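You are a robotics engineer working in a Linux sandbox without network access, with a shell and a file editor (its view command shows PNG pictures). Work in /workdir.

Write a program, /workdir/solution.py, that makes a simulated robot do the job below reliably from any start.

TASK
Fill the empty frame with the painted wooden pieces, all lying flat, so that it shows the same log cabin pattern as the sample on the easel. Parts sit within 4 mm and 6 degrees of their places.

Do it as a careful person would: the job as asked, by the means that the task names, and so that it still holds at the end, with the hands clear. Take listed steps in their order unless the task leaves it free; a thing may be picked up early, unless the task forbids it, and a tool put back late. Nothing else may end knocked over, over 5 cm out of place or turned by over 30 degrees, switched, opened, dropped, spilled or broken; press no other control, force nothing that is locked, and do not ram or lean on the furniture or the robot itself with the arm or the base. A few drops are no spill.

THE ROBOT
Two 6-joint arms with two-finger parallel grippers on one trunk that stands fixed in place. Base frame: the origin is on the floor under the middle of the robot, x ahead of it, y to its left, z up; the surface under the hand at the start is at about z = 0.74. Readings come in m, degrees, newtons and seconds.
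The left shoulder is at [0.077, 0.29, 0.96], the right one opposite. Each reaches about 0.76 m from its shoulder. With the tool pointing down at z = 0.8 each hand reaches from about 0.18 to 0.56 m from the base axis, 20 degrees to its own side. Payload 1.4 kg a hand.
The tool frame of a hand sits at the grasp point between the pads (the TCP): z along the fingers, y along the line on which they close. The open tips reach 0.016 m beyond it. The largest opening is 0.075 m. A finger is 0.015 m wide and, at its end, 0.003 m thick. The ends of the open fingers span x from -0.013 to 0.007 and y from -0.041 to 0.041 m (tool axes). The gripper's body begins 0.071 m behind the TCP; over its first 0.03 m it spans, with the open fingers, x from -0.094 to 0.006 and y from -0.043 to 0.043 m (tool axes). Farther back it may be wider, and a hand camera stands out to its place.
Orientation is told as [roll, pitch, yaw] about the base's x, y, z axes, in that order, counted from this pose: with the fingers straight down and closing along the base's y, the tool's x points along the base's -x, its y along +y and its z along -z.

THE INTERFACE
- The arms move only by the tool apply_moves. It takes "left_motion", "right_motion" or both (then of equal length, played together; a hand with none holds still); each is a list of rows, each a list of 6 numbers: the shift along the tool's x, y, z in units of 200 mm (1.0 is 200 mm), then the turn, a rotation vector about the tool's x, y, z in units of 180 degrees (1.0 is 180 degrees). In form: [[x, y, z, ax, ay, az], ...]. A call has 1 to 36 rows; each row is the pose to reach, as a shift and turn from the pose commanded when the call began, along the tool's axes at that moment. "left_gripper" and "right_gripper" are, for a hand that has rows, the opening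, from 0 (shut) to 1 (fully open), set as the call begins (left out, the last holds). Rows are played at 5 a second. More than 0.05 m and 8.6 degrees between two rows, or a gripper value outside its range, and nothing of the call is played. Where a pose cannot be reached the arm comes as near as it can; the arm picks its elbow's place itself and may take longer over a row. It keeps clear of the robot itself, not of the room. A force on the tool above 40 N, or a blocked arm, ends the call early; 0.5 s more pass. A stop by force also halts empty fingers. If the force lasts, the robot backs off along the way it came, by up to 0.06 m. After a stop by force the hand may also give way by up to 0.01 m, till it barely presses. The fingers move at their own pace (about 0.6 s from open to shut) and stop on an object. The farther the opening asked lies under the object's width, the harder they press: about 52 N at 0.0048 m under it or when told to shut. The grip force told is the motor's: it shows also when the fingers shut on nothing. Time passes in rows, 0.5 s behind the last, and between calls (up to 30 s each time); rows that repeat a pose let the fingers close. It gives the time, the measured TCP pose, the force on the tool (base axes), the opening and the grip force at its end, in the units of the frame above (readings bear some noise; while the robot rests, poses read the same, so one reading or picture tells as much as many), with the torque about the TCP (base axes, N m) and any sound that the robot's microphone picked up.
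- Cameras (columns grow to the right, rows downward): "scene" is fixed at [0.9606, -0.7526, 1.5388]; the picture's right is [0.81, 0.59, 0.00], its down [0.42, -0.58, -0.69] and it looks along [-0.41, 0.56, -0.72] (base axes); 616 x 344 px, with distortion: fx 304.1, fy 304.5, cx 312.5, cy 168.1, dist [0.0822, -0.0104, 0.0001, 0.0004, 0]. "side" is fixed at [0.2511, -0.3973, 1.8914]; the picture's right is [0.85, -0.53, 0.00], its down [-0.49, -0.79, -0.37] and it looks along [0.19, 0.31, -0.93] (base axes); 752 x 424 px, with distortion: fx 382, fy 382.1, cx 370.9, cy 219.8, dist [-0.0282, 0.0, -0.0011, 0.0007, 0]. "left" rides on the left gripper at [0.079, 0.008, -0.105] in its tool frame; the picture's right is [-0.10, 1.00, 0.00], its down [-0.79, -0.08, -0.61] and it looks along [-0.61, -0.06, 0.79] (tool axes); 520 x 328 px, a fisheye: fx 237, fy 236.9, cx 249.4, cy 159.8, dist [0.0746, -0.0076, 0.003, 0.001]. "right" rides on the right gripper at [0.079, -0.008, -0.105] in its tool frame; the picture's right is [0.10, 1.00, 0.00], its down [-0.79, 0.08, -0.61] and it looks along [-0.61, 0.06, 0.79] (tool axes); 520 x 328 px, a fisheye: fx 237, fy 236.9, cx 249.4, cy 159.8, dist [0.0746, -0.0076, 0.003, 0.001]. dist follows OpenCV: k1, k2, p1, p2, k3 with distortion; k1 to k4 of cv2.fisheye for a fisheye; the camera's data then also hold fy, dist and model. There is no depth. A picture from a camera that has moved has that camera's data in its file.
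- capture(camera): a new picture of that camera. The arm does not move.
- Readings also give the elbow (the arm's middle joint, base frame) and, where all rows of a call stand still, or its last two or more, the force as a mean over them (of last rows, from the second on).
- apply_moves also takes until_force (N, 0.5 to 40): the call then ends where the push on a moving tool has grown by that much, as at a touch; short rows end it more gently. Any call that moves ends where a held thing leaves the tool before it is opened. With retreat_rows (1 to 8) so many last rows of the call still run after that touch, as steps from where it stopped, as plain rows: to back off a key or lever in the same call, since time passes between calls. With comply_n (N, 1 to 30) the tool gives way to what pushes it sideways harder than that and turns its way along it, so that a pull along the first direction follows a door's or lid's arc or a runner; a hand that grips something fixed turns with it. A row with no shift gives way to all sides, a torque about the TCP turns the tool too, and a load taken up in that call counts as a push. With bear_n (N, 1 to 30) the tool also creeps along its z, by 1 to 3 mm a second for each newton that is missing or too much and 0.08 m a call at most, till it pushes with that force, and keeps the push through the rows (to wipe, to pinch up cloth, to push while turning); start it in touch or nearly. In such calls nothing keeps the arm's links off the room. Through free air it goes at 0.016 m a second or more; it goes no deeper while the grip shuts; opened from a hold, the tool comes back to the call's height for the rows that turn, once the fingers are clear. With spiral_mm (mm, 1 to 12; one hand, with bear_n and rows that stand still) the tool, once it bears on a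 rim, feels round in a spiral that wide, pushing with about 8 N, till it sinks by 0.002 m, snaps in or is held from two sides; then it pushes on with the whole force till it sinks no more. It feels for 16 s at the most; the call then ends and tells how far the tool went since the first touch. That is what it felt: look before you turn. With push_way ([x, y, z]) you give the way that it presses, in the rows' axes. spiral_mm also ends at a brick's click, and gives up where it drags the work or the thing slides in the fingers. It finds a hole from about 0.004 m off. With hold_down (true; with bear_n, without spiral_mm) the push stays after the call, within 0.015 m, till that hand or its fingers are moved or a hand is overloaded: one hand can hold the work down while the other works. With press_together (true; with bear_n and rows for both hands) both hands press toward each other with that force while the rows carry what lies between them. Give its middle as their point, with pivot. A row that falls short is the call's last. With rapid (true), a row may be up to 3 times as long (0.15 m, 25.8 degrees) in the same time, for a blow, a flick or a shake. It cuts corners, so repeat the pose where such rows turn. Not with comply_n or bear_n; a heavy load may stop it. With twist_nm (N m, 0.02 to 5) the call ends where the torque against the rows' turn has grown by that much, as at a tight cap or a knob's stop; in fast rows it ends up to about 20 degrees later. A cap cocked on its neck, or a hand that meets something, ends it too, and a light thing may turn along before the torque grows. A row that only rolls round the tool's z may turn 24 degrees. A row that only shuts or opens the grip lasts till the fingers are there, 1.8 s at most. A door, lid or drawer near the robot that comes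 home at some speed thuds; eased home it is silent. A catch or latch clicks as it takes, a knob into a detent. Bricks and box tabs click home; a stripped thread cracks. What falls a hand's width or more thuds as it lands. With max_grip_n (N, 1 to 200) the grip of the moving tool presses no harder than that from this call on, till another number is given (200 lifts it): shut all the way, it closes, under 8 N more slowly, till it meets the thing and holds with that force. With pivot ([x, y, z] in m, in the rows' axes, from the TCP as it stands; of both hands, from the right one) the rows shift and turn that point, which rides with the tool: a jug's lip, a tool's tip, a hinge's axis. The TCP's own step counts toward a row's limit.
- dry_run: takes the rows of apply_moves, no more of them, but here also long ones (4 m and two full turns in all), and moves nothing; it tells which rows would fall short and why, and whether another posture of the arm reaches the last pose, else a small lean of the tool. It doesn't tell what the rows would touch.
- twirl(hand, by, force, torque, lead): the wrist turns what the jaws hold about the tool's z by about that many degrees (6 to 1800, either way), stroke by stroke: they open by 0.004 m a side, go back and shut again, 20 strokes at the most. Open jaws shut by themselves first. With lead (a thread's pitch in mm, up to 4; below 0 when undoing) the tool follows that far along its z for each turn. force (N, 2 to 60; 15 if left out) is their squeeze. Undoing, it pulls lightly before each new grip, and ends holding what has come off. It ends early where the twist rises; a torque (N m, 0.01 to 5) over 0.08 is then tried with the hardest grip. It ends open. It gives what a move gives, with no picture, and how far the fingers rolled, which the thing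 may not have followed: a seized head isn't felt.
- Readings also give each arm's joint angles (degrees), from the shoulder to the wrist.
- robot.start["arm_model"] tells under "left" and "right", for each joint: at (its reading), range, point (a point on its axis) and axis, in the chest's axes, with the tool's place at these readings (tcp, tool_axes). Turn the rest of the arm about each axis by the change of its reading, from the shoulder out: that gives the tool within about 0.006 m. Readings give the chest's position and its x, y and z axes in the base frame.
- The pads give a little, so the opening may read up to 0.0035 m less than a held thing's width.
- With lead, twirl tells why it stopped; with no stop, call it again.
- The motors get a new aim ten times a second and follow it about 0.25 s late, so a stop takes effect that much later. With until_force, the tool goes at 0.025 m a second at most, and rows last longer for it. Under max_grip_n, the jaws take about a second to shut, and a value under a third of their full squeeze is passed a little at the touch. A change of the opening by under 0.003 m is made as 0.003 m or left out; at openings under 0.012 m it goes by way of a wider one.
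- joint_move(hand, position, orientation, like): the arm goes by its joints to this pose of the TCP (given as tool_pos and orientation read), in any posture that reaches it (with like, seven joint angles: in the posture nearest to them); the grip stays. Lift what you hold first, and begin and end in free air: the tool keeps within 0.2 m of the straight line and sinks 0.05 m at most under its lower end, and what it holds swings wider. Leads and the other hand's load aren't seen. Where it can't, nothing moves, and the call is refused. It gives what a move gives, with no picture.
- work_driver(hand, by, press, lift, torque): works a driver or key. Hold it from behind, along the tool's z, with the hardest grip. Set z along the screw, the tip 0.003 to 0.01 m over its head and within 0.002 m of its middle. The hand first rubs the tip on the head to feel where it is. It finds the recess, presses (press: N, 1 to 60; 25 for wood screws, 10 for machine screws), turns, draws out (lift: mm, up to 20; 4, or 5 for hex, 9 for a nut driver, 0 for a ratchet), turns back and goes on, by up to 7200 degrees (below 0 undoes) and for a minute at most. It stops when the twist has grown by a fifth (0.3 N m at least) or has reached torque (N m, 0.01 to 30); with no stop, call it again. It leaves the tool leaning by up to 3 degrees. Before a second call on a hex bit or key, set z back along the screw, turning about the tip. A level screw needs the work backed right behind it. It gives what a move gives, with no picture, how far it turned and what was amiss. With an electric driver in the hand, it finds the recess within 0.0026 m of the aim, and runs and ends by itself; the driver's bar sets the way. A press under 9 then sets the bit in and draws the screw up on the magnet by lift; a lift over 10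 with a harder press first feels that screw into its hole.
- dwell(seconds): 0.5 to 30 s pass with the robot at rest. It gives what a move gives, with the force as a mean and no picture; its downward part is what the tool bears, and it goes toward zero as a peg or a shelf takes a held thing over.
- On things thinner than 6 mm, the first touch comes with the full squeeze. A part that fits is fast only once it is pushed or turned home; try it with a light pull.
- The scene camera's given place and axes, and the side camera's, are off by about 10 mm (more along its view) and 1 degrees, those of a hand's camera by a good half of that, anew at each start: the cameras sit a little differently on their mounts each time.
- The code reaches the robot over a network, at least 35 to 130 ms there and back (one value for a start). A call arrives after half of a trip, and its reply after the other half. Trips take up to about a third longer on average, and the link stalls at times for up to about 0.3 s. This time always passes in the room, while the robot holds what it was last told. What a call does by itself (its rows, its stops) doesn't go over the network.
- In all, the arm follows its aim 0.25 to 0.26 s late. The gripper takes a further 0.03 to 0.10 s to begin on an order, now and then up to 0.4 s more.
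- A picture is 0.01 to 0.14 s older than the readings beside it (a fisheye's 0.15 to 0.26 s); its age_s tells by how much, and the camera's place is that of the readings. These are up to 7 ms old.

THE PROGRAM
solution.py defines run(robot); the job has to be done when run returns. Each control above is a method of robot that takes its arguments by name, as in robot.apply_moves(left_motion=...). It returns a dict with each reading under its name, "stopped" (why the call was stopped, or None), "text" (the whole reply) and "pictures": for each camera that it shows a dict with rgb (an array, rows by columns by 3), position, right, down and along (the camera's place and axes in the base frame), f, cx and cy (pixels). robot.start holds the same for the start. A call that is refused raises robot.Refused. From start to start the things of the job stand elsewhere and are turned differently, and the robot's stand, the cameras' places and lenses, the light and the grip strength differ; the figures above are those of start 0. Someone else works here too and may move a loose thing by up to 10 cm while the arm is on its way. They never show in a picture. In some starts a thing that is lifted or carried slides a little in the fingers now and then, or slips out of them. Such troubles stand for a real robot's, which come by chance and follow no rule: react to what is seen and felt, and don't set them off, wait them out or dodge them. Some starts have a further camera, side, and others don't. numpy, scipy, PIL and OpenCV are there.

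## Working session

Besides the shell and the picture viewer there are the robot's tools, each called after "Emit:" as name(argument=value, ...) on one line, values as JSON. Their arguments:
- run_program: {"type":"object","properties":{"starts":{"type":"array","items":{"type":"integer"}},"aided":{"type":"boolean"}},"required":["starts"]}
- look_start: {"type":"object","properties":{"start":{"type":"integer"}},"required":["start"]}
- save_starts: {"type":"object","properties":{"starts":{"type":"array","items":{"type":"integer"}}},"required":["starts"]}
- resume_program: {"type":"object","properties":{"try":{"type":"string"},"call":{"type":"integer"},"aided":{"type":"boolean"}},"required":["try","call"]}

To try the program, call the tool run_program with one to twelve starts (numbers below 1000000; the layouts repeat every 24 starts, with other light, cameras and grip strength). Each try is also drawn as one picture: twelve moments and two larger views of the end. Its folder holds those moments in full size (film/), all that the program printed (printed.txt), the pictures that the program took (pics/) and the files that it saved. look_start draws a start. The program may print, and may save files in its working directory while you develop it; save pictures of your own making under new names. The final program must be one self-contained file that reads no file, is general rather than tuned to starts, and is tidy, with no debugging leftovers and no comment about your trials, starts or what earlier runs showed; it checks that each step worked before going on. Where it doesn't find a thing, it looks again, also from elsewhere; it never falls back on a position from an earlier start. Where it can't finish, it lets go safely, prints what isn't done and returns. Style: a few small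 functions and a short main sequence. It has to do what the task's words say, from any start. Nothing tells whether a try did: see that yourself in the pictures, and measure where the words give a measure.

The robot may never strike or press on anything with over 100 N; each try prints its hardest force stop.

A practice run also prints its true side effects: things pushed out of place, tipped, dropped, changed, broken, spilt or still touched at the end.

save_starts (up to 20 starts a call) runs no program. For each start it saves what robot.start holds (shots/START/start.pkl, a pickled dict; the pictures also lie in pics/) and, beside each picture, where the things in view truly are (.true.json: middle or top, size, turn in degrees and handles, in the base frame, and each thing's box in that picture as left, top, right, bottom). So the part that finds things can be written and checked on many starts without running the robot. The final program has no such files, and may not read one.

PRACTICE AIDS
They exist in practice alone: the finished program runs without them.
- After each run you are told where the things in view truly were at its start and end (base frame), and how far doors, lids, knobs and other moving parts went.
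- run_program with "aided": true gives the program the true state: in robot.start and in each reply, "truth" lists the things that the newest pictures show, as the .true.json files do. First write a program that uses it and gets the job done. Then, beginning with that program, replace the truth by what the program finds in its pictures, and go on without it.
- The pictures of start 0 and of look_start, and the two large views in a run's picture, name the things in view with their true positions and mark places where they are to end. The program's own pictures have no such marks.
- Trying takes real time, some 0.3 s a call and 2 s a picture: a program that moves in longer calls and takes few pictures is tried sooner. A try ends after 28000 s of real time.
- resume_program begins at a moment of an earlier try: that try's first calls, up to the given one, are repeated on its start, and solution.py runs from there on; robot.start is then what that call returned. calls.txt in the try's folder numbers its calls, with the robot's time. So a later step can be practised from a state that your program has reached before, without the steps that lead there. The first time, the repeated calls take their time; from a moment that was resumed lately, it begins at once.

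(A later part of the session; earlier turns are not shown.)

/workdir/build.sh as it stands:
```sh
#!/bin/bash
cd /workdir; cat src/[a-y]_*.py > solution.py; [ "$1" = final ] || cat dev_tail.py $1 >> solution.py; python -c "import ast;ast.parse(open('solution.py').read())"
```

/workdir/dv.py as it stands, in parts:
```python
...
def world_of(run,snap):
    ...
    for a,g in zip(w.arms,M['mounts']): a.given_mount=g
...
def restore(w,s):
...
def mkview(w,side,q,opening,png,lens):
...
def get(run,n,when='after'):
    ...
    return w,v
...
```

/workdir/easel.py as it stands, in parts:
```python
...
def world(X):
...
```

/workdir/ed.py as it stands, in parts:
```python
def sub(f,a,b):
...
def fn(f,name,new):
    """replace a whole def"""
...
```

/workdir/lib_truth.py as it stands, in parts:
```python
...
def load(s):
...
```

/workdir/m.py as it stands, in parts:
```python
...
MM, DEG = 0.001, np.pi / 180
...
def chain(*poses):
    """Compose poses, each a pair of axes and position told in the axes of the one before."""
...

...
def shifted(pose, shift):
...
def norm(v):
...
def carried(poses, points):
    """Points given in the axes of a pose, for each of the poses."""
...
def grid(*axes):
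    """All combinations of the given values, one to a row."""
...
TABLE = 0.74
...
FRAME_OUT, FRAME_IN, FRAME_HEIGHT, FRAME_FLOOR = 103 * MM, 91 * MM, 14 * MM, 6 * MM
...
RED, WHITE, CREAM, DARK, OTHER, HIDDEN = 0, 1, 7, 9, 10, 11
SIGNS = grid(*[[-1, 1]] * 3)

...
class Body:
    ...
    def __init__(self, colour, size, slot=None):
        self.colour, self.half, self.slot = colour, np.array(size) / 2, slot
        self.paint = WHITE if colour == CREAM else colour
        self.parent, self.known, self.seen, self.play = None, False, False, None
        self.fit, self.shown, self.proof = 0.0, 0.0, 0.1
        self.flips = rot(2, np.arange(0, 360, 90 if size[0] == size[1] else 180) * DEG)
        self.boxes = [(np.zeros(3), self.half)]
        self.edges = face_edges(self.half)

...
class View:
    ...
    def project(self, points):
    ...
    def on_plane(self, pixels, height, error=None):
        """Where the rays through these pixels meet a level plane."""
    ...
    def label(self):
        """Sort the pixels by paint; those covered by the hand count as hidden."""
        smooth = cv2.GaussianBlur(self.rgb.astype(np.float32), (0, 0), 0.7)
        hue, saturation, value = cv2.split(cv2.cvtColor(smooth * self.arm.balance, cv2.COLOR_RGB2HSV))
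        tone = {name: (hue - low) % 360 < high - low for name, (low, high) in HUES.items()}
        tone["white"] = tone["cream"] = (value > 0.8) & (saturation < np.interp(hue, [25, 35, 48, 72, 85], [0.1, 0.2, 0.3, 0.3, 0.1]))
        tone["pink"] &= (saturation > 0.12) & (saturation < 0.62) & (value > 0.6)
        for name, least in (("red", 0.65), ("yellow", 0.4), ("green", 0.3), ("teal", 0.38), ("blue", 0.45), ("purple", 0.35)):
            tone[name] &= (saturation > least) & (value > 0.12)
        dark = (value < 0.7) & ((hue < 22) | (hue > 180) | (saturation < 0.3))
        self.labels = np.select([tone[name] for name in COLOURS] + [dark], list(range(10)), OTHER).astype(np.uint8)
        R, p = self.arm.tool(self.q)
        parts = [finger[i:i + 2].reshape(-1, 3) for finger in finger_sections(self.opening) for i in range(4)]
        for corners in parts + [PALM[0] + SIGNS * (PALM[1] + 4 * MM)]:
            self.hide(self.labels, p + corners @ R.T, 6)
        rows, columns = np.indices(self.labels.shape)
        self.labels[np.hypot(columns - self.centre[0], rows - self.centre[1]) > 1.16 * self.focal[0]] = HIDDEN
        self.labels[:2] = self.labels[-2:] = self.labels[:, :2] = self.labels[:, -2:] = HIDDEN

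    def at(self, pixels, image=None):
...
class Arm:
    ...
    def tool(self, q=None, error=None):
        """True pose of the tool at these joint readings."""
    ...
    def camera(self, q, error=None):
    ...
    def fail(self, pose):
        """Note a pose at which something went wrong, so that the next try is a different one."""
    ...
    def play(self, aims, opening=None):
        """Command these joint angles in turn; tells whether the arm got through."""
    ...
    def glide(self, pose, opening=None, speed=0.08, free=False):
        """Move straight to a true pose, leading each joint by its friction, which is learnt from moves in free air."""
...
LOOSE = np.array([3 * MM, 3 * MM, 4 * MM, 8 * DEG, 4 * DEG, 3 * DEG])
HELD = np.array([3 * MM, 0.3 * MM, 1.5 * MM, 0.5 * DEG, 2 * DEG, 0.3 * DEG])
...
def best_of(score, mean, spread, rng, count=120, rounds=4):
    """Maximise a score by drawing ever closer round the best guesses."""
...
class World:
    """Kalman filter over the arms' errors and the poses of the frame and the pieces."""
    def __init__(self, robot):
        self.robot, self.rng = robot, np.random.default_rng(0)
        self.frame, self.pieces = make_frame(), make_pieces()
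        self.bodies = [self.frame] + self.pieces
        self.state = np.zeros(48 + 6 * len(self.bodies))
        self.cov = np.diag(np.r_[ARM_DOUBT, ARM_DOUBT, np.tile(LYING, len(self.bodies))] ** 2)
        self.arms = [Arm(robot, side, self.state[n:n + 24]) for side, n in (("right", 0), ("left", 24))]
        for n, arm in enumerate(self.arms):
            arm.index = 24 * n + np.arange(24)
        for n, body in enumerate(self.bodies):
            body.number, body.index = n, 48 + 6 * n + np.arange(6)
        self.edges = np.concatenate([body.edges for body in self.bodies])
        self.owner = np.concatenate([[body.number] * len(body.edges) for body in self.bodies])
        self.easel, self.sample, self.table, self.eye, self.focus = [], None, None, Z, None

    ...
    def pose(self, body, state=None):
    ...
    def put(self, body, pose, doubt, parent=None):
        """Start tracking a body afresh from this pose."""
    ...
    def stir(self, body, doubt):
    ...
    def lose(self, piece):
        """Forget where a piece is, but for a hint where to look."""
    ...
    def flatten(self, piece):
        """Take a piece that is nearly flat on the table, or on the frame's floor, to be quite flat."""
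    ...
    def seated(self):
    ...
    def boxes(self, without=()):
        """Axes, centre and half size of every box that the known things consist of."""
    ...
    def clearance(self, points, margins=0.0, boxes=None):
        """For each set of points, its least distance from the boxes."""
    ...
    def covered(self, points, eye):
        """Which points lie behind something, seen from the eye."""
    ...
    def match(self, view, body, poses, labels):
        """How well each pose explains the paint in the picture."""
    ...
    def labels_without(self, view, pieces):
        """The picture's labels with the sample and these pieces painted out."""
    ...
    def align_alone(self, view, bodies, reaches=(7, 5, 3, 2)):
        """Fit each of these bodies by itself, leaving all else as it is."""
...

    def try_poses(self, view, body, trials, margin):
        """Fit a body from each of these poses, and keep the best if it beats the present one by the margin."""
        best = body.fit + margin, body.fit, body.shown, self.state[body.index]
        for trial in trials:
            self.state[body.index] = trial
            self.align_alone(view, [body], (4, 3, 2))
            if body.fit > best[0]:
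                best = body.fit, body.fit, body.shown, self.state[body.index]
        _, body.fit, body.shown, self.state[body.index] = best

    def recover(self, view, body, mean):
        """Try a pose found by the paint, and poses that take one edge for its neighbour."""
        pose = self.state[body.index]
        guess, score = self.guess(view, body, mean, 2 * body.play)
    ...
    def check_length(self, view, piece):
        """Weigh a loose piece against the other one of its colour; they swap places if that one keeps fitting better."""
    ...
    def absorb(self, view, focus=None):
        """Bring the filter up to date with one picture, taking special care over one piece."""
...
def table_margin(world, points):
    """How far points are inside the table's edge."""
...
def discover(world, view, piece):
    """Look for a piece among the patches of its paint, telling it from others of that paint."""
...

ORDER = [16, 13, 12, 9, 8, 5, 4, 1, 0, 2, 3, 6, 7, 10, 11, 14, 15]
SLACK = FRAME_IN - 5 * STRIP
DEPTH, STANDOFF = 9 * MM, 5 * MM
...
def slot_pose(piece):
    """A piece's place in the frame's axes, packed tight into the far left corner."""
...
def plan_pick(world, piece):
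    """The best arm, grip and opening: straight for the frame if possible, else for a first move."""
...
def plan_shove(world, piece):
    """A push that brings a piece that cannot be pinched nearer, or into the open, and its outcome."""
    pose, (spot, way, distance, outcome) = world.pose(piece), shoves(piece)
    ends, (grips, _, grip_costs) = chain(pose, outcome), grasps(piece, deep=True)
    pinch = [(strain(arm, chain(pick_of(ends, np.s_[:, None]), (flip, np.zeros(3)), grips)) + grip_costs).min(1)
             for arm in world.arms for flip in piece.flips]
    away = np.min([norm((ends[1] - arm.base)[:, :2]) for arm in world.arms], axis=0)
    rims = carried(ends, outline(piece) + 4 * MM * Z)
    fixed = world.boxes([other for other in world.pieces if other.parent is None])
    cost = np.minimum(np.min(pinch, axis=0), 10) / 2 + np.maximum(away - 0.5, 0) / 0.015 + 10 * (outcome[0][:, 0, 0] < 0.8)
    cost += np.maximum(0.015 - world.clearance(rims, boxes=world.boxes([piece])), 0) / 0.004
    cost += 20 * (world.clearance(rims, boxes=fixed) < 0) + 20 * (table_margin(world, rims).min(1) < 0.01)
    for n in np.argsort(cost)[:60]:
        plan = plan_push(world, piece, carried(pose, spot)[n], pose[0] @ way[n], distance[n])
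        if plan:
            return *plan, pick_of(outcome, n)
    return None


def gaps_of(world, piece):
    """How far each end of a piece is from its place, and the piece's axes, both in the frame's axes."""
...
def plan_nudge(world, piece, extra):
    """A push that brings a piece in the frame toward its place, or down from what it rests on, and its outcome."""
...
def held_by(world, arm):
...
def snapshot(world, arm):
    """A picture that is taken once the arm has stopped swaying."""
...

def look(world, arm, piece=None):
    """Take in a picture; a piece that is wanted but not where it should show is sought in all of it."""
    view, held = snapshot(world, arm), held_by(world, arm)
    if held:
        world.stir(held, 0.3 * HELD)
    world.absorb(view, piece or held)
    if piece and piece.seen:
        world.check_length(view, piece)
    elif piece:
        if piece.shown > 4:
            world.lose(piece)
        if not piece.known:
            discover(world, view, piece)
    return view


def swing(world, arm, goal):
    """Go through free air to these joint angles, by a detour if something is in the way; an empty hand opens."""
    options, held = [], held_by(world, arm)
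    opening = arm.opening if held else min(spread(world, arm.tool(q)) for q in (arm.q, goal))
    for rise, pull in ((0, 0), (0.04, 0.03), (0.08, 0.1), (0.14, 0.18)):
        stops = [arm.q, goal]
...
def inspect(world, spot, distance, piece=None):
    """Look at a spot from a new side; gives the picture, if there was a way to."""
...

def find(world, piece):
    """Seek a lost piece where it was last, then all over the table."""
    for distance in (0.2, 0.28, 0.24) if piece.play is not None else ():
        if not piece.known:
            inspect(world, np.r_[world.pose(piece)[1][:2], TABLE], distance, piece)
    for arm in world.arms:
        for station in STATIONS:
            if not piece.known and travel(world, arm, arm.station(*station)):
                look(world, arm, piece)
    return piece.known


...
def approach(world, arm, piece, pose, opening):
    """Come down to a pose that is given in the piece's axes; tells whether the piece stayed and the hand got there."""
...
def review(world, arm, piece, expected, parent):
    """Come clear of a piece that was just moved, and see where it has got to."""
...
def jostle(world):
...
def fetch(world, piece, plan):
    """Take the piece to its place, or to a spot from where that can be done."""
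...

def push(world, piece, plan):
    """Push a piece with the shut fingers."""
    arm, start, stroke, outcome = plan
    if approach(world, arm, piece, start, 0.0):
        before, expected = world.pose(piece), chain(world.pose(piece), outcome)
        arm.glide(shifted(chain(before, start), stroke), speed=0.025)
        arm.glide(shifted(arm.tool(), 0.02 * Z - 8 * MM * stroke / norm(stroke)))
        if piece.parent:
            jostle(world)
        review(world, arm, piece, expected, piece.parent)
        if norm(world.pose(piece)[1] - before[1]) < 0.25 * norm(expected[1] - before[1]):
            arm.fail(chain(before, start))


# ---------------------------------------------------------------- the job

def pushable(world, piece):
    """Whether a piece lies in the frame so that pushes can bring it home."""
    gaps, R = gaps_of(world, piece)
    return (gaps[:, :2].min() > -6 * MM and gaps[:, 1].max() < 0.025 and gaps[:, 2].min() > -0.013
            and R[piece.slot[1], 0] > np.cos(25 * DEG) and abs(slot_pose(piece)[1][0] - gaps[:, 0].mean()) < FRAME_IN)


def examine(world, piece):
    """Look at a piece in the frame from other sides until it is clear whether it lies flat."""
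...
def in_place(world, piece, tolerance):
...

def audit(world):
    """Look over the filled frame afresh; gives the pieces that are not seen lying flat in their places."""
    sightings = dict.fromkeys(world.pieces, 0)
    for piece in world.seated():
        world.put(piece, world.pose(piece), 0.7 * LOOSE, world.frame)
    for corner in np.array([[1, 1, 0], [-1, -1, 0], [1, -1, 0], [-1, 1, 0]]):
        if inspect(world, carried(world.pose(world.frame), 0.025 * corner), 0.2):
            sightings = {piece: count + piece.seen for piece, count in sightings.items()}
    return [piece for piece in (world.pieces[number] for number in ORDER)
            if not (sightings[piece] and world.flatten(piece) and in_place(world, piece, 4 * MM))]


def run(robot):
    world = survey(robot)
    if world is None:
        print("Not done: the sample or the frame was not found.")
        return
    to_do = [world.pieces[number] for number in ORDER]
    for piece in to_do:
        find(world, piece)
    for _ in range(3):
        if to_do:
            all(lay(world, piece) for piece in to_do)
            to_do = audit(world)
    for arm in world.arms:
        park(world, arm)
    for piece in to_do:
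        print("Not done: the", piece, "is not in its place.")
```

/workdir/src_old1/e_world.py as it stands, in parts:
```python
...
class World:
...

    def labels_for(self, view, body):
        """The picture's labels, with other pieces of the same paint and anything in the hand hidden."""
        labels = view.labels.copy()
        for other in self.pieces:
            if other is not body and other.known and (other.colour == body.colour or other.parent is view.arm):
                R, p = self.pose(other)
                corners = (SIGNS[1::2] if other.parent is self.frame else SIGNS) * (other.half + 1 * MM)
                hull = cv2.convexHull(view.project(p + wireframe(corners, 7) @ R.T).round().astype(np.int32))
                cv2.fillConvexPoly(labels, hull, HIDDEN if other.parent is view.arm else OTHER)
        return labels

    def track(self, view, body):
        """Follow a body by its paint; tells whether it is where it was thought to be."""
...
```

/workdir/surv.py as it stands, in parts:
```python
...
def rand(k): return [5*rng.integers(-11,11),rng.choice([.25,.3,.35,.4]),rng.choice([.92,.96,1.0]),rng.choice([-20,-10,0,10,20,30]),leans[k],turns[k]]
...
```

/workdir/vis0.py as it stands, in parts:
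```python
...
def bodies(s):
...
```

View /workdir/v/a.png

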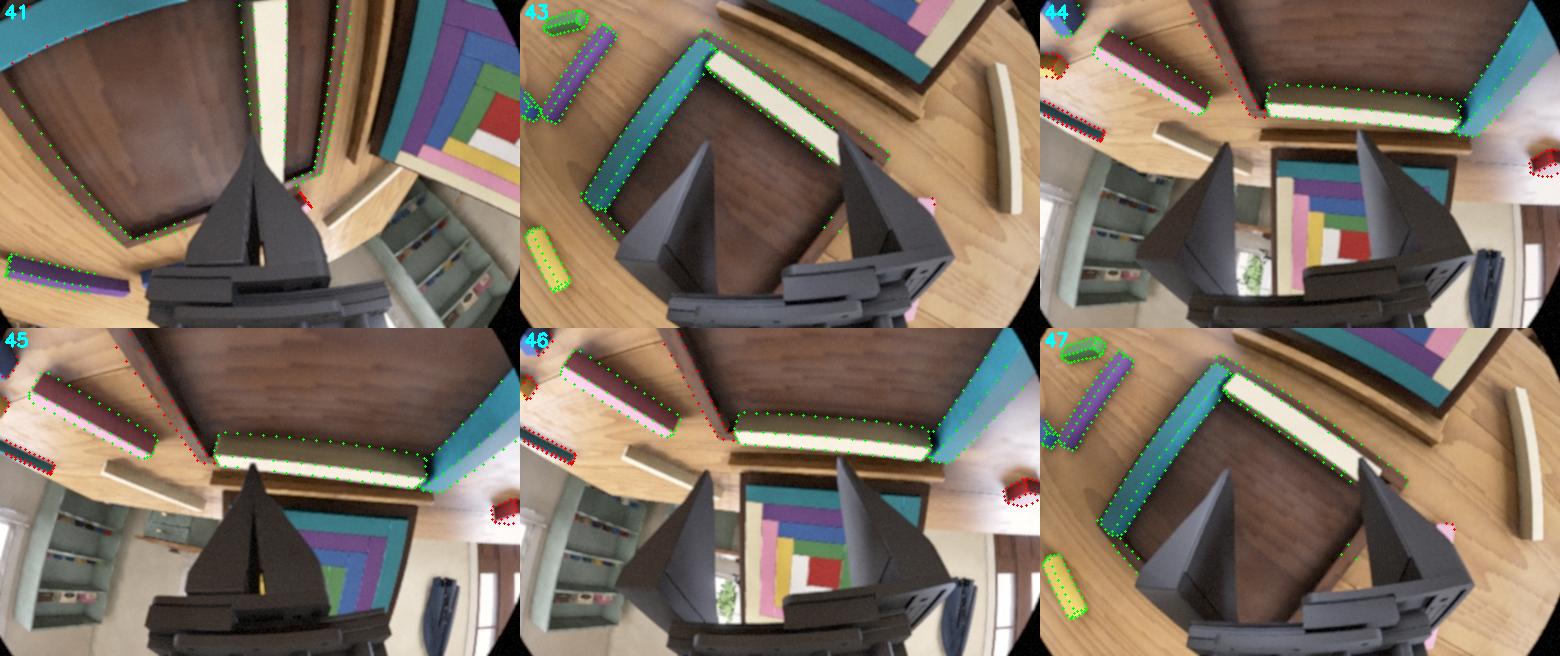

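```bash
cd /workdir && export OMP_NUM_THREADS=1 OPENBLAS_NUM_THREADS=1 && cat > t20.py <<'E'
from dv import *
run=sys.argv[1]; k=int(sys.argv[2])
for n in map(int,sys.argv[3:]):
    w,v=get(run,n,'before'); p=w.pieces[k]; print(n,'before',gaps_of(w,p)[0].ravel()/MM,p.play[2]/MM)
    aa=World.align_alone
    def a2(s,view,bodies,*r):
        g0=gaps_of(w,p)[0][0,:2]/MM; aa(s,view,bodies,*r)
        if p in bodies: print('   ',g0,'->',gaps_of(w,p)[0].ravel()/MM,'%.2f %.1f'%(p.fit,p.shown), '%.2f'%w.match(v,p,w.state[p.index][None],w.labels_without(v,[q for q in w.pieces if q is not p and q.known and q.paint==p.paint]))[0])
    World.align_alone=a2; w.absorb(v,p); World.align_alone=aa; print('  after',gaps_of(w,p)[0].ravel()/MM,p.fit)
E
python t20.py 027_start10 14 137 138 139 141
cat > t21.py <<'E'
from dv import *
import collections
out={}
for run in sorted(glob.glob('runs/02[5-7]_*')):
    run=run[5:]
    try: w,M=world_of(run,None)
    except Exception: continue
    S=collections.defaultdict(list)
    for f in sorted(glob.glob(f'runs/{run}/dbg/[0-9]*.pkl'))[:120:4]:
        d=pickle.load(open(f,'rb')); restore(w,d['after']); v=mkview(w,d['side'],d['q'],d['opening'],d['png'],d['lens'])
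        rgb=cv2.GaussianBlur(v.rgb.astype(np.float32),(0,0),.7)*v.arm.balance; eye=v.arm.camera(v.q)[1]
        for b,s,fit in zip(w.bodies[1:],d['seen'][1:],d['fit'][1:]):
            if s and fit>.7 and b.colour in (1,3,7):
                pts=carried(w.pose(b),(np.linspace(-.6,.6,4)[:,None]*X+Z)*b.half); u=v.project(pts); ok=(v.at(u)!=HIDDEN)&~w.covered(pts,eye)
                S[d['side'],b.colour].extend(v.at(u[ok],rgb))
        u=np.random.rand(150,2)*[500,200]; P=v.on_plane(u,TABLE); ok=(table_margin(w,P)>.02)&(v.at(u)!=HIDDEN)&(w.clearance(P[:,None],boxes=w.boxes())>.02)&(norm(P-eye)<.6)
        ok[ok]=~w.covered(P[ok],eye); S[d['side'],'t'].extend(v.at(u[ok],rgb))
    out[run]=S
pickle.dump(out,open('col.pkl','wb'))
E
python t21.py; python - <<'E'
import pickle,numpy as np,cv2
D=pickle.load(open('/workdir/col.pkl','rb')); np.set_printoptions(precision=2,suppress=True,linewidth=200)
for run,S in D.items():
  for side in ('right','left'):
    s=run[4:]+' '+side[0]
    for c in (7,'t',3):
        if len(S[side,c])>5:
            h=cv2.cvtColor(np.float32(S[side,c])[None],cv2.COLOR_RGB2HSV)[0]; P=np.percentile(h,[5,50,95] if c!='t' else [2,50,98],axis=0)
            s+=f' |{c} h%.0f/%.0f/%.0f s%.2f/%.2f/%.2f'%(*P[:,0],*P[:,1])+(' v%.1f/%.1f'%(P[0,2],P[1,2]) if c==7 else '')
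    if run[:3]!='025': print(s)
E
```

```text
137 before [ 4. -0.  0.  4.  0.  0.] 4.0
    [ 4. -0.] -> [ 6.19  0.68 -1.13  6.19  1.61 -1.41] 0.79 18.6 1.00
    [ 4. -0.] -> [ 5.8  -0.12 -0.35  5.81  1.2  -1.16] 0.83 18.9 1.00
    [2.19 0.71] -> [ 4.06  0.28 -2.16  4.07  1.39 -0.09] 0.60 18.9 1.00
    [10.19  0.66] -> [ 9.5   1.14 -1.31  9.52  2.08 -3.51] 0.67 17.1 0.71
    [-1.81  0.73] -> [-1.44  0.21 -2.79 -1.32  1.19  3.23] 0.71 18.9 1.00
    [14.19  0.64] -> [13.07  0.45  1.56 13.24  1.58 -5.73] 0.72 12.5 0.63
    [-5.81  0.75] -> [-5.47  0.28  1.09 -5.38  1.35 -3.98] 0.54 18.9 0.55
    [18.19  0.61] -> [17.91  0.51 -2.08 17.91  1.65 -1.79] 0.73 10.2 0.49
  after [ 5.91  0.81 -0.79  5.91  1.55 -1.16] 0.8013713623781973
138 before [ 5.91  0.81 -0.79  5.91  1.55 -1.16] 4.0
    [5.91 0.81] -> [ 6.35  0.18  0.1   6.37  1.91 -1.9 ] 0.68 9.5 0.80
    [12.13  1.21] -> [11.28 -0.05  8.43 11.51 -0.96 17.05] 0.41 7.7 0.95
    [2.35 0.23] -> [ 2.33  0.16  1.04  2.44  1.95 -4.51] 0.71 9.3 0.63
    [10.35  0.14] -> [10.32  0.02  1.03 10.43  1.97 -4.54] 0.71 9.7 0.49
    [-1.65  0.27] -> [-1.79 -0.07  3.41 -1.59  2.35 -4.22] 0.62 9.3 0.63
    [14.35  0.1 ] -> [15.06  0.2  -0.2  15.07  1.45 -1.29] 0.82 10.0 0.51
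    [-5.65  0.31] -> [-5.92  0.18  1.76 -5.79  2.05 -4.55] 0.70 8.8 0.61
    [18.34  0.06] -> [16.61  0.27  2.93 16.74  1.18 -3.41] 0.78 10.8 0.56
  after [13.96  0.9  -2.08 13.96  1.76 -1.38] 0.7009644600125023
139 before [14.93  0.41 -0.   14.93  1.27 -0.04] 0.1
    [14.93  0.41] -> [16.19  1.45 -0.   16.19  0.53 -0.04] 0.48 18.9 0.49
    [3.52 1.17] -> [ 5.46  0.05 -0.02  5.47  1.09  0.38] 0.76 18.9 0.98
    [12.19  1.43] -> [ 9.98  1.04 -0.    9.98  0.8  -0.05] 0.43 18.9 0.53
    [20.19  1.47] -> [20.85  0.62 -0.   20.85  0.92 -0.04] 0.46 16.0 0.39
    [8.19 1.4 ] -> [ 5.51  0.18  0.    5.51  1.08 -0.06] 0.76 18.9 0.98
    [24.19  1.49] -> [24.8   0.75 -0.   24.8   0.81 -0.04] 0.65 16.0 0.41
    [4.19 1.38] -> [ 5.47  0.17  0.    5.47  1.08 -0.06] 0.76 18.9 0.98
    [28.19  1.52] -> [24.88  1.17 -0.   24.89  0.7  -0.04] 0.62 16.0 0.41
  after [ 5.51 -0.13  0.02  5.52  1.17 -0.1 ] 0.7609873370118494
141 before [-9.45 -0.05  0.01 -9.44  1.25 -0.06] 4.0
    [-9.45 -0.05] -> [-8.49  1.98 -2.83 -8.33  1.13  4.37] 0.75 16.0 0.86
    [-11.32   0.29] -> [-8.41  0.28 14.56 -8.02  1.07  3.35] 0.76 18.2 0.88
    [-12.49   1.96] -> [-8.66  1.36 -2.34 -8.53  0.93  4.3 ] 0.71 17.6 0.79
    [-4.5  2. ] -> [-3.99  1.56 -4.91 -3.86  0.96  1.37] 0.69 17.8 0.86
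    [-16.49   1.94] -> [-14.66   1.13  -4.98 -14.06   0.36   8.96] 0.65 16.4 0.76
    [-0.5   2.02] -> [-0.32  1.9   0.38 -0.31  1.67 -1.18] 0.81 17.8 0.88
    [-20.48   1.92] -> [-19.06   1.75  -2.77 -18.94   1.     3.58] 0.56 16.2 0.55
    [3.49 2.04] -> [ 2.81  2.45 -4.33  3.04  1.15  4.24] 0.68 18.1 0.84
  after [-7.68  1.3  -4.26 -7.48  0.85  3.71] 0.7758709653275461
start0 r |7 h35/40/44 s0.10/0.11/0.22 v1.0/1.3 |t h9/27/324 s0.07/0.52/0.62 |3 h47/49/50 s0.57/0.59/0.63
start0 l |7 h48/51/57 s0.09/0.10/0.11 v1.5/1.6 |t h9/29/282 s0.06/0.54/0.62 |3 h49/50/50 s0.61/0.62/0.65
start1 r |7 h41/48/73 s0.07/0.09/0.19 v1.1/1.4 |t h11/28/193 s0.25/0.54/0.63 |3 h45/47/52 s0.55/0.63/0.67
start1 l |t h16/29/33 s0.19/0.53/0.61
start15 r |7 h47/54/84 s0.03/0.12/0.21 v1.1/1.5 |t h13/30/251 s0.11/0.52/0.61 |3 h46/50/51 s0.60/0.63/0.66
start15 l
start21 r |7 h39/42/60 s0.06/0.14/0.21 v1.1/1.3 |t h11/27/32 s0.16/0.53/0.60 |3 h35/47/49 s0.48/0.61/0.66
start21 l |7 h49/51/107 s0.08/0.12/0.15 v1.3/1.4 |t h13/28/172 s0.05/0.51/0.59 |3 h44/50/58 s0.56/0.60/0.65
start4 r |7 h38/44/58 s0.09/0.11/0.24 v0.8/1.4 |t h12/28/251 s0.13/0.53/0.61 |3 h41/47/50 s0.54/0.63/0.67
start4 l |7 h43/49/52 s0.09/0.11/0.24 v1.1/1.6 |t h26/29/31 s0.46/0.55/0.61 |3 h49/50/50 s0.60/0.61/0.63
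start6 r |7 h40/44/45 s0.10/0.14/0.16 v1.1/1.3 |t h9/28/333 s0.05/0.53/0.61 |3 h44/47/49 s0.52/0.61/0.67
start6 l |t h11/29/344 s0.04/0.51/0.63 |3 h41/50/50 s0.60/0.62/0.75
start0 r |7 h35/40/43 s0.08/0.11/0.21 v1.1/1.3 |t h9/27/340 s0.06/0.52/0.62 |3 h36/48/50 s0.56/0.61/0.73
start0 l |7 h51/53/57 s0.08/0.10/0.12 v1.5/1.6 |t h9/29/244 s0.08/0.55/0.64 |3 h41/49/52 s0.58/0.64/0.72
start1 r |7 h43/47/87 s0.07/0.11/0.16 v1.2/1.3 |t h11/28/260 s0.09/0.53/0.61 |3 h44/48/53 s0.51/0.63/0.69
start1 l |7 h57/59/70 s0.06/0.10/0.11 v1.4/1.6 |t h18/29/32 s0.29/0.54/0.60 |3 h50/50/51 s0.53/0.62/0.63
start10 r |7 h37/46/53 s0.10/0.13/0.29 v0.8/1.3 |t h11/28/248 s0.10/0.54/0.62 |3 h42/48/50 s0.56/0.63/0.67
start10 l |7 h49/58/84 s0.09/0.10/0.17 v1.4/1.6 |t h10/28/323 s0.09/0.52/0.58 |3 h41/50/56 s0.53/0.61/0.64
start11 r |t h23/28/34 s0.22/0.54/0.60 |3 h46/47/51 s0.55/0.58/0.64
start11 l |7 h40/42/46 s0.11/0.12/0.15 v1.4/1.4 |t h11/28/284 s0.08/0.52/0.60 |3 h48/49/51 s0.55/0.60/0.62
start12 r |7 h43/45/48 s0.09/0.14/0.19 v1.2/1.4 |t h8/28/266 s0.04/0.53/0.60 |3 h42/47/48 s0.61/0.65/0.70
start12 l |7 h52/54/66 s0.05/0.14/0.15 v1.4/1.6 |t h13/29/32 s0.12/0.53/0.59 |3 h49/51/53 s0.58/0.61/0.65
start14 r |7 h43/45/46 s0.09/0.14/0.17 v1.2/1.3 |t h6/27/339 s0.03/0.51/0.60 |3 h39/47/47 s0.34/0.64/0.74
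start14 l |7 h44/51/53 s0.11/0.12/0.23 v1.0/1.6 |t h11/28/321 s0.03/0.51/0.59 |3 h47/49/49 s0.61/0.63/0.66
start15 r |7 h52/56/69 s0.04/0.11/0.17 v1.3/1.5 |t h11/28/286 s0.05/0.51/0.62 |3 h46/50/51 s0.61/0.63/0.66
start15 l
start23 r |7 h39/47/51 s0.04/0.13/0.15 v1.3/1.4 |t h10/28/191 s0.13/0.54/0.60 |3 h41/47/50 s0.42/0.62/0.67
start23 l |7 h51/53/57 s0.11/0.13/0.15 v1.4/1.5 |t h11/29/322 s0.04/0.51/0.61
start7 r |7 h43/45/46 s0.09/0.14/0.15 v1.2/1.2 |t h13/29/341 s0.21/0.54/0.61
start7 l |7 h54/58/62 s0.09/0.12/0.15 v1.5/1.6 |t h10/29/265 s0.08/0.51/0.60 |3 h48/49/51 s0.61/0.63/0.65
start8 r |7 h30/44/342 s0.01/0.12/0.15 v1.2/1.4 |t h11/29/273 s0.12/0.54/0.63
start8 l |7 h49/54/56 s0.09/0.11/0.15 v1.4/1.6 |t h11/29/222 s0.06/0.50/0.60 |3 h48/50/51 s0.48/0.62/0.65
```

```bash
cd /workdir && export OMP_NUM_THREADS=1 OPENBLAS_NUM_THREADS=1 && python - <<'E'
from dv import *
w,M=world_of('027_start11',None); V=[mkview(w,*x) for x in M['views']]
print([a.balance for a in w.arms])
spot=np.array([.745,-.13,TABLE+.018])
for n in (2,3,4,6,7,9,14):
    v=V[n]; x,y=v.project(spot[None])[0].astype(int); rgb=cv2.GaussianBlur(v.rgb.astype(np.float32),(0,0),.7); c=rgb[max(y-25,0):y+25,max(x-25,0):x+25].reshape(-1,3); k=np.argsort(-c[:,2])[[3,20,60]]
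    print(n,c[k].round().tolist(),cv2.cvtColor((c[k]*v.arm.balance)[None],cv2.COLOR_RGB2HSV)[0].round(2).tolist(),np.median(c,0))
for run in sorted(glob.glob('runs/027_*')):
    w,M=world_of(run[5:],None); print(run,[(1/a.balance).round().tolist() for a in w.arms])
E
```

```text
[array([0.01, 0.  , 0.  ], dtype=float32), array([0.01, 0.01, 0.01], dtype=float32)]
2 [[255.0, 255.0, 248.0], [255.0, 255.0, 247.0], [254.0, 254.0, 246.0]] [[24.5, 0.12999999523162842, 1.3300000429153442], [24.8700008392334, 0.12999999523162842, 1.3300000429153442], [25.510000228881836, 0.14000000059604645, 1.3200000524520874]] [198.4  156.53 105.67]
3 [[255.0, 254.0, 240.0], [254.0, 253.0, 238.0], [254.0, 251.0, 231.0]] [[30.030000686645508, 0.1599999964237213, 1.3300000429153442], [30.59000015258789, 0.1599999964237213, 1.3200000524520874], [32.189998626708984, 0.1899999976158142, 1.3200000524520874]] [63.75 59.46 62.02]
4 [[238.0, 237.0, 219.0], [235.0, 237.0, 217.0], [235.0, 235.0, 216.0]] [[32.720001220703125, 0.18000000715255737, 1.2400000095367432], [35.439998626708984, 0.18000000715255737, 1.2200000286102295], [34.529998779296875, 0.18000000715255737, 1.2200000286102295]] [172.21 137.33 102.36]
6 [[255.0, 255.0, 250.0], [255.0, 255.0, 249.0], [254.0, 253.0, 248.0]] [[21.84000015258789, 0.11999999731779099, 1.3300000429153442], [23.329999923706055, 0.12999999523162842, 1.3300000429153442], [22.65999984741211, 0.12999999523162842, 1.3200000524520874]] [216.85 185.42 143.55]
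7 [[232.0, 233.0, 217.0], [232.0, 232.0, 215.0], [229.0, 231.0, 214.0]] [[33.36000061035156, 0.17000000178813934, 1.2100000381469727], [32.959999084472656, 0.17000000178813934, 1.2100000381469727], [34.18000030517578, 0.17000000178813934, 1.190000057220459]] [173.55 137.29  96.72]
9 [[251.0, 252.0, 239.0], [249.0, 251.0, 237.0], [250.0, 251.0, 235.0]] [[30.40999984741211, 0.15000000596046448, 1.309999942779541], [31.649999618530273, 0.15000000596046448, 1.2999999523162842], [31.59000015258789, 0.1599999964237213, 1.2999999523162842]] [185.82 144.83  98.45]
14 [[235.0, 224.0, 204.0], [232.0, 223.0, 203.0], [234.0, 221.0, 198.0]] [[40.29999923706055, 0.10999999940395355, 1.4299999475479126], [41.709999084472656, 0.10999999940395355, 1.4199999570846558], [38.970001220703125, 0.14000000059604645, 1.4299999475479126]] [179.78 134.61  88.05]
runs/027_start0 [[171.0, 172.0, 170.0], [153.0, 150.0, 146.0]]
runs/027_start1 [[181.0, 162.0, 150.0], [131.0, 126.0, 122.0]]
runs/027_start10 [[180.0, 169.0, 167.0], [154.0, 146.0, 143.0]]
runs/027_start11 [[192.0, 208.0, 215.0], [164.0, 162.0, 161.0]]
runs/027_start12 [[150.0, 153.0, 157.0], [142.0, 140.0, 154.0]]
runs/027_start14 [[176.0, 168.0, 165.0], [137.0, 133.0, 135.0]]
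runs/027_start15 [[137.0, 132.0, 133.0], [132.0, 132.0, 141.0]]
runs/027_start23 [[145.0, 146.0, 150.0], [141.0, 147.0, 157.0]]
runs/027_start7 [[183.0, 185.0, 185.0], [127.0, 126.0, 133.0]]
runs/027_start8 [[146.0, 149.0, 150.0], [140.0, 140.0, 141.0]]
```

```bash
cd /workdir && python - <<'E'
import pickle,numpy as np,cv2
D=pickle.load(open('/workdir/col.pkl','rb')); np.set_printoptions(precision=3,suppress=True,linewidth=200)
def rule(h,hs,ss,v0=.8): return (h[:,2]>v0)&(h[:,1]<np.interp(h[:,0],hs,ss))
R={'now':lambda h:rule(h,[25,35,48,72,85],[.1,.2,.3,.3,.1]),
 'a':lambda h:rule(h,[25,35,48,72,85],[.1,.2,.3,.3,.1])|(h[:,2]>1.15)&(h[:,1]<.2)&(h[:,0]>15)&(h[:,0]<85),
 'b':lambda h:rule(h,[10,20,32,48,72,85],[.1,.16,.22,.3,.3,.1]),
 'c':lambda h:rule(h,[25,35,48,72,85],[.1,.2,.3,.3,.1])|(h[:,2]>1.15)&(h[:,1]<.24)&(h[:,0]>15)&(h[:,0]<85)}
for k,f in R.items():
    o=[]
    for c in (1,7,3,'t'):
        r=[f(cv2.cvtColor(np.float32(S[s,c])[None],cv2.COLOR_RGB2HSV)[0]).mean() for S in D.values() for s in ('left','right') if len(S[s,c])>15]
        o.append('%s %.3f (%.2f..%.2f)'%(c,np.mean(r),min(r),max(r)))
    print(k,*o)
T=cv2.cvtColor(np.float32(sum((S[s,'t'] for S in D.values() for s in ('left','right')),[]))[None],cv2.COLOR_RGB2HSV)[0]
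g=T[T[:,1]<.22]; print(len(g)/len(T),np.percentile(g[:,2],[5,25,50,75,95]),np.histogram(g[:,0],[0,10,15,20,25,30,35,45,90,200,300,360])[0])
E
```

```text
now 1 0.965 (0.88..1.00) 7 0.985 (0.87..1.00) 3 0.001 (0.00..0.03) t 0.028 (0.00..0.10)
a 1 0.965 (0.88..1.00) 7 0.985 (0.87..1.00) 3 0.001 (0.00..0.03) t 0.031 (0.00..0.10)
b 1 0.965 (0.88..1.00) 7 0.986 (0.87..1.00) 3 0.001 (0.00..0.03) t 0.030 (0.00..0.10)
c 1 0.965 (0.88..1.00) 7 0.985 (0.87..1.00) 3 0.001 (0.00..0.03) t 0.033 (0.00..0.10)
0.05731714682611584 [0.609 1.022 1.221 1.414 1.732] [273 177 116  43  30  23  22  19  81 560 554]
```

```bash
cd /workdir && export OMP_NUM_THREADS=1 OPENBLAS_NUM_THREADS=1 && cat rp.py && python - <<'E'
from ed import *
sub('c','''        tone["white"] = tone["cream"] = (value > 0.8) & (saturation < np.interp(hue, [25, 35, 48, 72, 85], [0.1, 0.2, 0.3, 0.3, 0.1]))''',
'''        pale = saturation < np.interp(hue, [10, 20, 30, 45, 72, 85], [0.1, 0.18, 0.24, 0.3, 0.3, 0.1])
        tone["white"] = tone["cream"] = pale & (value > 0.8)''')
fn('e','guess','''
    def labels_for(self, view, body):
        """The picture's labels without what could be taken for this body, or hides it."""
        return self.labels_without(view, [piece for piece in self.pieces if piece is not body and piece.known
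                                          and (piece.paint == body.paint or piece.parent is view.arm)])

    def guess(self, view, body, mean, spread):
        """The pose near this one that best explains the paint."""
        labels = self.labels_for(view, body)
        return best_of(lambda poses: self.match(view, body, poses, labels)
                       - 0.02 * norm((poses - mean) / spread), mean, spread, self.rng)
''')
fn('e','try_poses','''
    def try_poses(self, view, body, trials, margin):
        """Fit a body from each of these poses, and keep the best by edges and paint if it wins by the margin."""
        fits, poses = [(body.fit, body.shown)], [self.state[body.index]]
        for trial in trials:
            self.state[body.index] = trial
            self.align_alone(view, [body], (4, 3, 2))
            fits.append((body.fit, body.shown))
            poses.append(self.state[body.index])
        merits = np.array(fits)[:, 0] + 0.4 * self.match(view, body, np.array(poses), self.labels_for(view, body))
        merits[0] += margin
        (body.fit, body.shown), self.state[body.index] = fits[merits.argmax()], poses[merits.argmax()]
''')
sub('b','self.fit, self.shown, self.proof = 0.0, 0.0, 0.1','self.fit, self.shown, self.proof, self.nudges = 0.0, 0.0, 0.1, 0')
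fn('h','look','''
def look(world, arm, piece=None):
    """Take in a picture, another if it misses the frame; a wanted piece that is not where it should show is sought in all of it."""
    held = held_by(world, arm)
    if held:
        world.stir(held, 0.3 * HELD)
    state, cov = world.state.copy(), world.cov
    for _ in range(2):
        world.state[:], world.cov, view = state, cov.copy(), snapshot(world, arm)
        world.absorb(view, piece or held)
        if world.frame.seen or world.frame.shown < 45:
            break
    if piece and piece.seen:
        world.check_length(view, piece)
    elif piece:
        if piece.shown > 4:
            world.lose(piece)
        if not piece.known:
            discover(world, view, piece)
    return view
''')
fn('h','find','''
def find(world, piece):
    """Seek a lost piece where it was last, then all over the table."""
    last = np.r_[world.pose(piece if piece.play is not None else world.frame)[1][:2], TABLE]
    spots = grid(np.arange(0.15, 0.8, 0.2), np.arange(-0.8, 0.9, 0.2), [TABLE])
    spots = sorted(spots[table_margin(world, spots) > 0], key=lambda spot: norm(spot - last))
    for spot, distance in [(last, 0.2), (last, 0.28), (last, 0.24)] + [(spot, 0.28) for spot in spots]:
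        if not piece.known:
            inspect(world, spot, distance, piece)
    return piece.known
''')
fn('h','push','''
def push(world, piece, plan):
    """Push a piece with the shut fingers; the stroke is shorter if the piece turns out to be farther on."""
    arm, start, stroke, outcome = plan
    way, gaps = stroke / norm(stroke), gaps_of(world, piece)[0]
    if approach(world, arm, piece, start, 0.0):
        gained = (gaps - gaps_of(world, piece)[0]).mean(0) @ (way @ world.pose(world.frame)[0])
        before, gained = world.pose(piece), min(gained, norm(outcome[1])) * way
        expected = shifted(chain(before, outcome), -gained)
        arm.glide(shifted(chain(before, start), stroke - gained), speed=0.025)
        arm.glide(shifted(arm.tool(), 0.02 * Z - 8 * MM * way))
        if piece.parent:
            jostle(world)
        review(world, arm, piece, expected, piece.parent)
        if norm(world.pose(piece)[1] - before[1]) < 0.25 * norm(expected[1] - before[1]):
            arm.fail(chain(before, start))
''')
fn('h','pushable','''
def pushable(world, piece):
    """Whether a piece lies in the frame so that pushes can bring it home."""
    gaps, R = gaps_of(world, piece)
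    return (piece.known and gaps[:, :2].min() > -6 * MM and gaps[:, 1].max() < 0.025 and gaps[:, 2].min() > -0.013
            and R[piece.slot[1], 0] > np.cos(25 * DEG) and abs(slot_pose(piece)[1][0] - gaps[:, 0].mean()) < FRAME_IN)
''')
fn('h','lay','''
def settle(world, piece):
    """Push a piece that is in the frame until it is seen to lie flat in its place; tells whether it does."""
    while pushable(world, piece):
        if piece.parent is None:
            world.put(piece, world.pose(piece), LOOSE, world.frame)
        if gaps_of(world, piece)[0].max() < 0.012:
            examine(world, piece)
        else:
            world.flatten(piece)
        if piece.seen and in_place(world, piece, min(2.2 + 0.3 * piece.nudges, 3.6) * MM):
            return True
        piece.nudges += 1
        if piece.nudges % 8 == 0 or piece.nudges > 24:
            break
        if piece.parent and pushable(world, piece):
            plan = plan_nudge(world, piece, (2 + 0.5 * (piece.nudges % 8)) * MM)
            if not plan:
                break
            push(world, piece, plan)
    return False


def tidy(world, but):
    """Push back the pieces that have shifted in the frame; from the outside in, which packs those out of reach too."""
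    for piece in world.in_order[::-1]:
        if piece is not but and piece.parent is world.frame and not in_place(world, piece, 4.5 * MM):
            settle(world, piece)


def lay(world, piece):
    """Work on one piece until it is seen to lie flat in its place; tells whether it does."""
    for arm in world.arms:
        arm.failures.clear()
    for attempt in range(20):
        tidy(world, piece)
        if not find(world, piece):
            return False
        if settle(world, piece):
            return True
        if not piece.known:
            continue
        if plan := attempt % 5 < 4 and plan_pick(world, piece):
            fetch(world, piece, plan)
        elif abs(gaps_of(world, piece)[0]).max() < 0.02:
            world.put(piece, chain(world.pose(world.frame), slot_pose(piece)), LOOSE, world.frame)
        elif plan := plan_shove(world, piece):
            push(world, piece, plan)
        else:
            inspect(world, world.pose(piece)[1], 0.22, piece)
    return False
''')
sub('g','fixed = world.boxes([other for other in world.pieces if other.parent is None])','fixed = world.boxes([other for other in world.pieces if other.parent is None or other is piece])')
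sub('g','ORDER = [16, 13, 12, 9, 8, 5, 4, 1, 0, 2, 3, 6, 7, 10, 11, 14, 15]\n','')
sub('b','SIGNS = grid','ORDER = [16, 13, 12, 9, 8, 5, 4, 1, 0, 2, 3, 6, 7, 10, 11, 14, 15]\nSIGNS = grid')
sub('e','self.bodies = [self.frame] + self.pieces','self.bodies, self.in_order = [self.frame] + self.pieces, [self.pieces[number] for number in ORDER]')
fn('h','audit','''
def audit(world):
    """Look over the filled frame afresh; gives the pieces that are not seen lying flat in their places."""
    sightings = dict.fromkeys(world.pieces, 0)
    for piece in world.seated():
        world.put(piece, world.pose(piece), 0.7 * LOOSE, world.frame)
        piece.nudges = 0
    for corner in np.array([[1, 1, 0], [-1, -1, 0], [1, -1, 0], [-1, 1, 0]]):
        if inspect(world, carried(world.pose(world.frame), 0.025 * corner), 0.2):
            sightings = {piece: count + piece.seen for piece, count in sightings.items()}
    return [piece for piece in world.in_order
            if not (sightings[piece] and world.flatten(piece) and in_place(world, piece, 4 * MM))]
''')
sub('h','to_do = [world.pieces[number] for number in ORDER]','to_do = world.in_order')
E
./build.sh; python t20.py 027_start10 14 138 141 | grep after
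```

```text
from dv import *
from t15 import focus_looks,named
import os
def replay(run,upto=999,hook=None,remap=True):
    w,M=world_of(run,None); last=M['snap']; F={n:(name,ctx) for n,name,ctx in focus_looks(run)}
    if remap:
        w2=World(w.robot)
        for a,b in zip(w2.arms,w.arms): a.given_mount=b.given_mount; a.q=b.q
        w=w2; make_map(w,[mkview(w,*v) for v in M['views']])
    n=0
    while n<upto and os.path.exists(f'runs/{run}/dbg/{n+1:03d}.pkl'):
        n+=1; d=pickle.load(open(f'runs/{run}/dbg/{n:03d}.pkl','rb')); s=d['before']; new=[]; old_w,_=world_of(run,s)
        for a,x in zip(w.arms,s['arms']): a.q,a.opening=x[0],x[2]
        for b,(par,k,play),old in zip(w.bodies,s['b'],last['b']):
            P={None:None,'frame':w.frame,'right':w.arms[0],'left':w.arms[1]}[par]; x=s['state'][b.index].copy(); ch=abs(x-last['state'][b.index])
            play=None if play is None else LYING if np.allclose(play,LYING) else play
            if k and par==old[0] and play is LYING and old[2] is not None and not np.allclose(old[2],LYING) and ch[:2].max()<3*MM:
                if b.known and not w.flatten(b): w.state[b.index[2:5]]=x[2:5]; b.play=LYING
            elif k and (par!=old[0] or b is not w.frame and ch.max()>1e-9 and (ch[:2].max()>3*MM or not np.allclose(old[2],play))) or k and not b.known:
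                w.put(b,chain(w.origin(P),(euler(x[3:]),x[:3])),play,P); new.append(b)
            elif k and b.known: w.stir(b,np.sqrt(np.maximum(np.diag(s['cov'])[b.index]-np.diag(last['cov'])[b.index],0)))
            if not k and not (b.known and b.parent is w.frame): b.known=False; b.parent=None
        v=mkview(w,d['side'],d['q'],d['opening'],d['png'],d['lens']); f=named(w,F[n][0]) if n in F else None; w.absorb(v,f); last=d['after']
        if hook: hook(w,v,n,new,f,F.get(n,(0,''))[1])
    return w,v
def gaps(w,p): return (gaps_of(w,p)[0][:,:2]/MM).ravel()
if __name__=='__main__':
  for run,top in [x.split(':') for x in sys.argv[1:]]:
    hist={}; ff=[]; jumps=[]; lastf=[None]; unseen=[]; t=time.process_time()
    def hook(w,v,n,new,f,ctx):
        if w.frame.shown>4: ff.append(w.frame.fit)
        x=w.state[w.frame.index[:2]]
        if lastf[0] is not None and norm(x-lastf[0])>3*MM: jumps.append((n,(x/MM).round().tolist(),round(float(w.frame.fit),2)))
        lastf[0]=x
        if ctx=='seat' and not w.frame.seen: unseen.append(n)
        if f and f.parent is w.frame: g=gaps(w,f); hist.setdefault(f,[]).append('%s%s%.0f,%.0f'%('|' if f in new else '',ctx[0] if f.fit>.75 else ctx[0].upper(),g[[0,2]].mean(),g[[1,3]].mean()))
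    w,v=replay(run,int(top),hook=hook); print(run,'frame fit',np.percentile(ff,[5,25,50]),'jumps',jumps,'unseen',unseen,'cpu %.0f'%(time.process_time()-t))
    for b,h in hist.items():
        if len(h)>2: print('  ',COLOURS[b.colour],round(2*b.half[0]/MM),' '.join(h),'end',gaps(w,b).round(1))
  after [ 5.77  0.84 -0.88  5.77  1.63 -1.05] 0.7702985930034886
  after [-7.68  1.3  -4.26 -7.48  0.85  3.71] 0.7758709653275461
```

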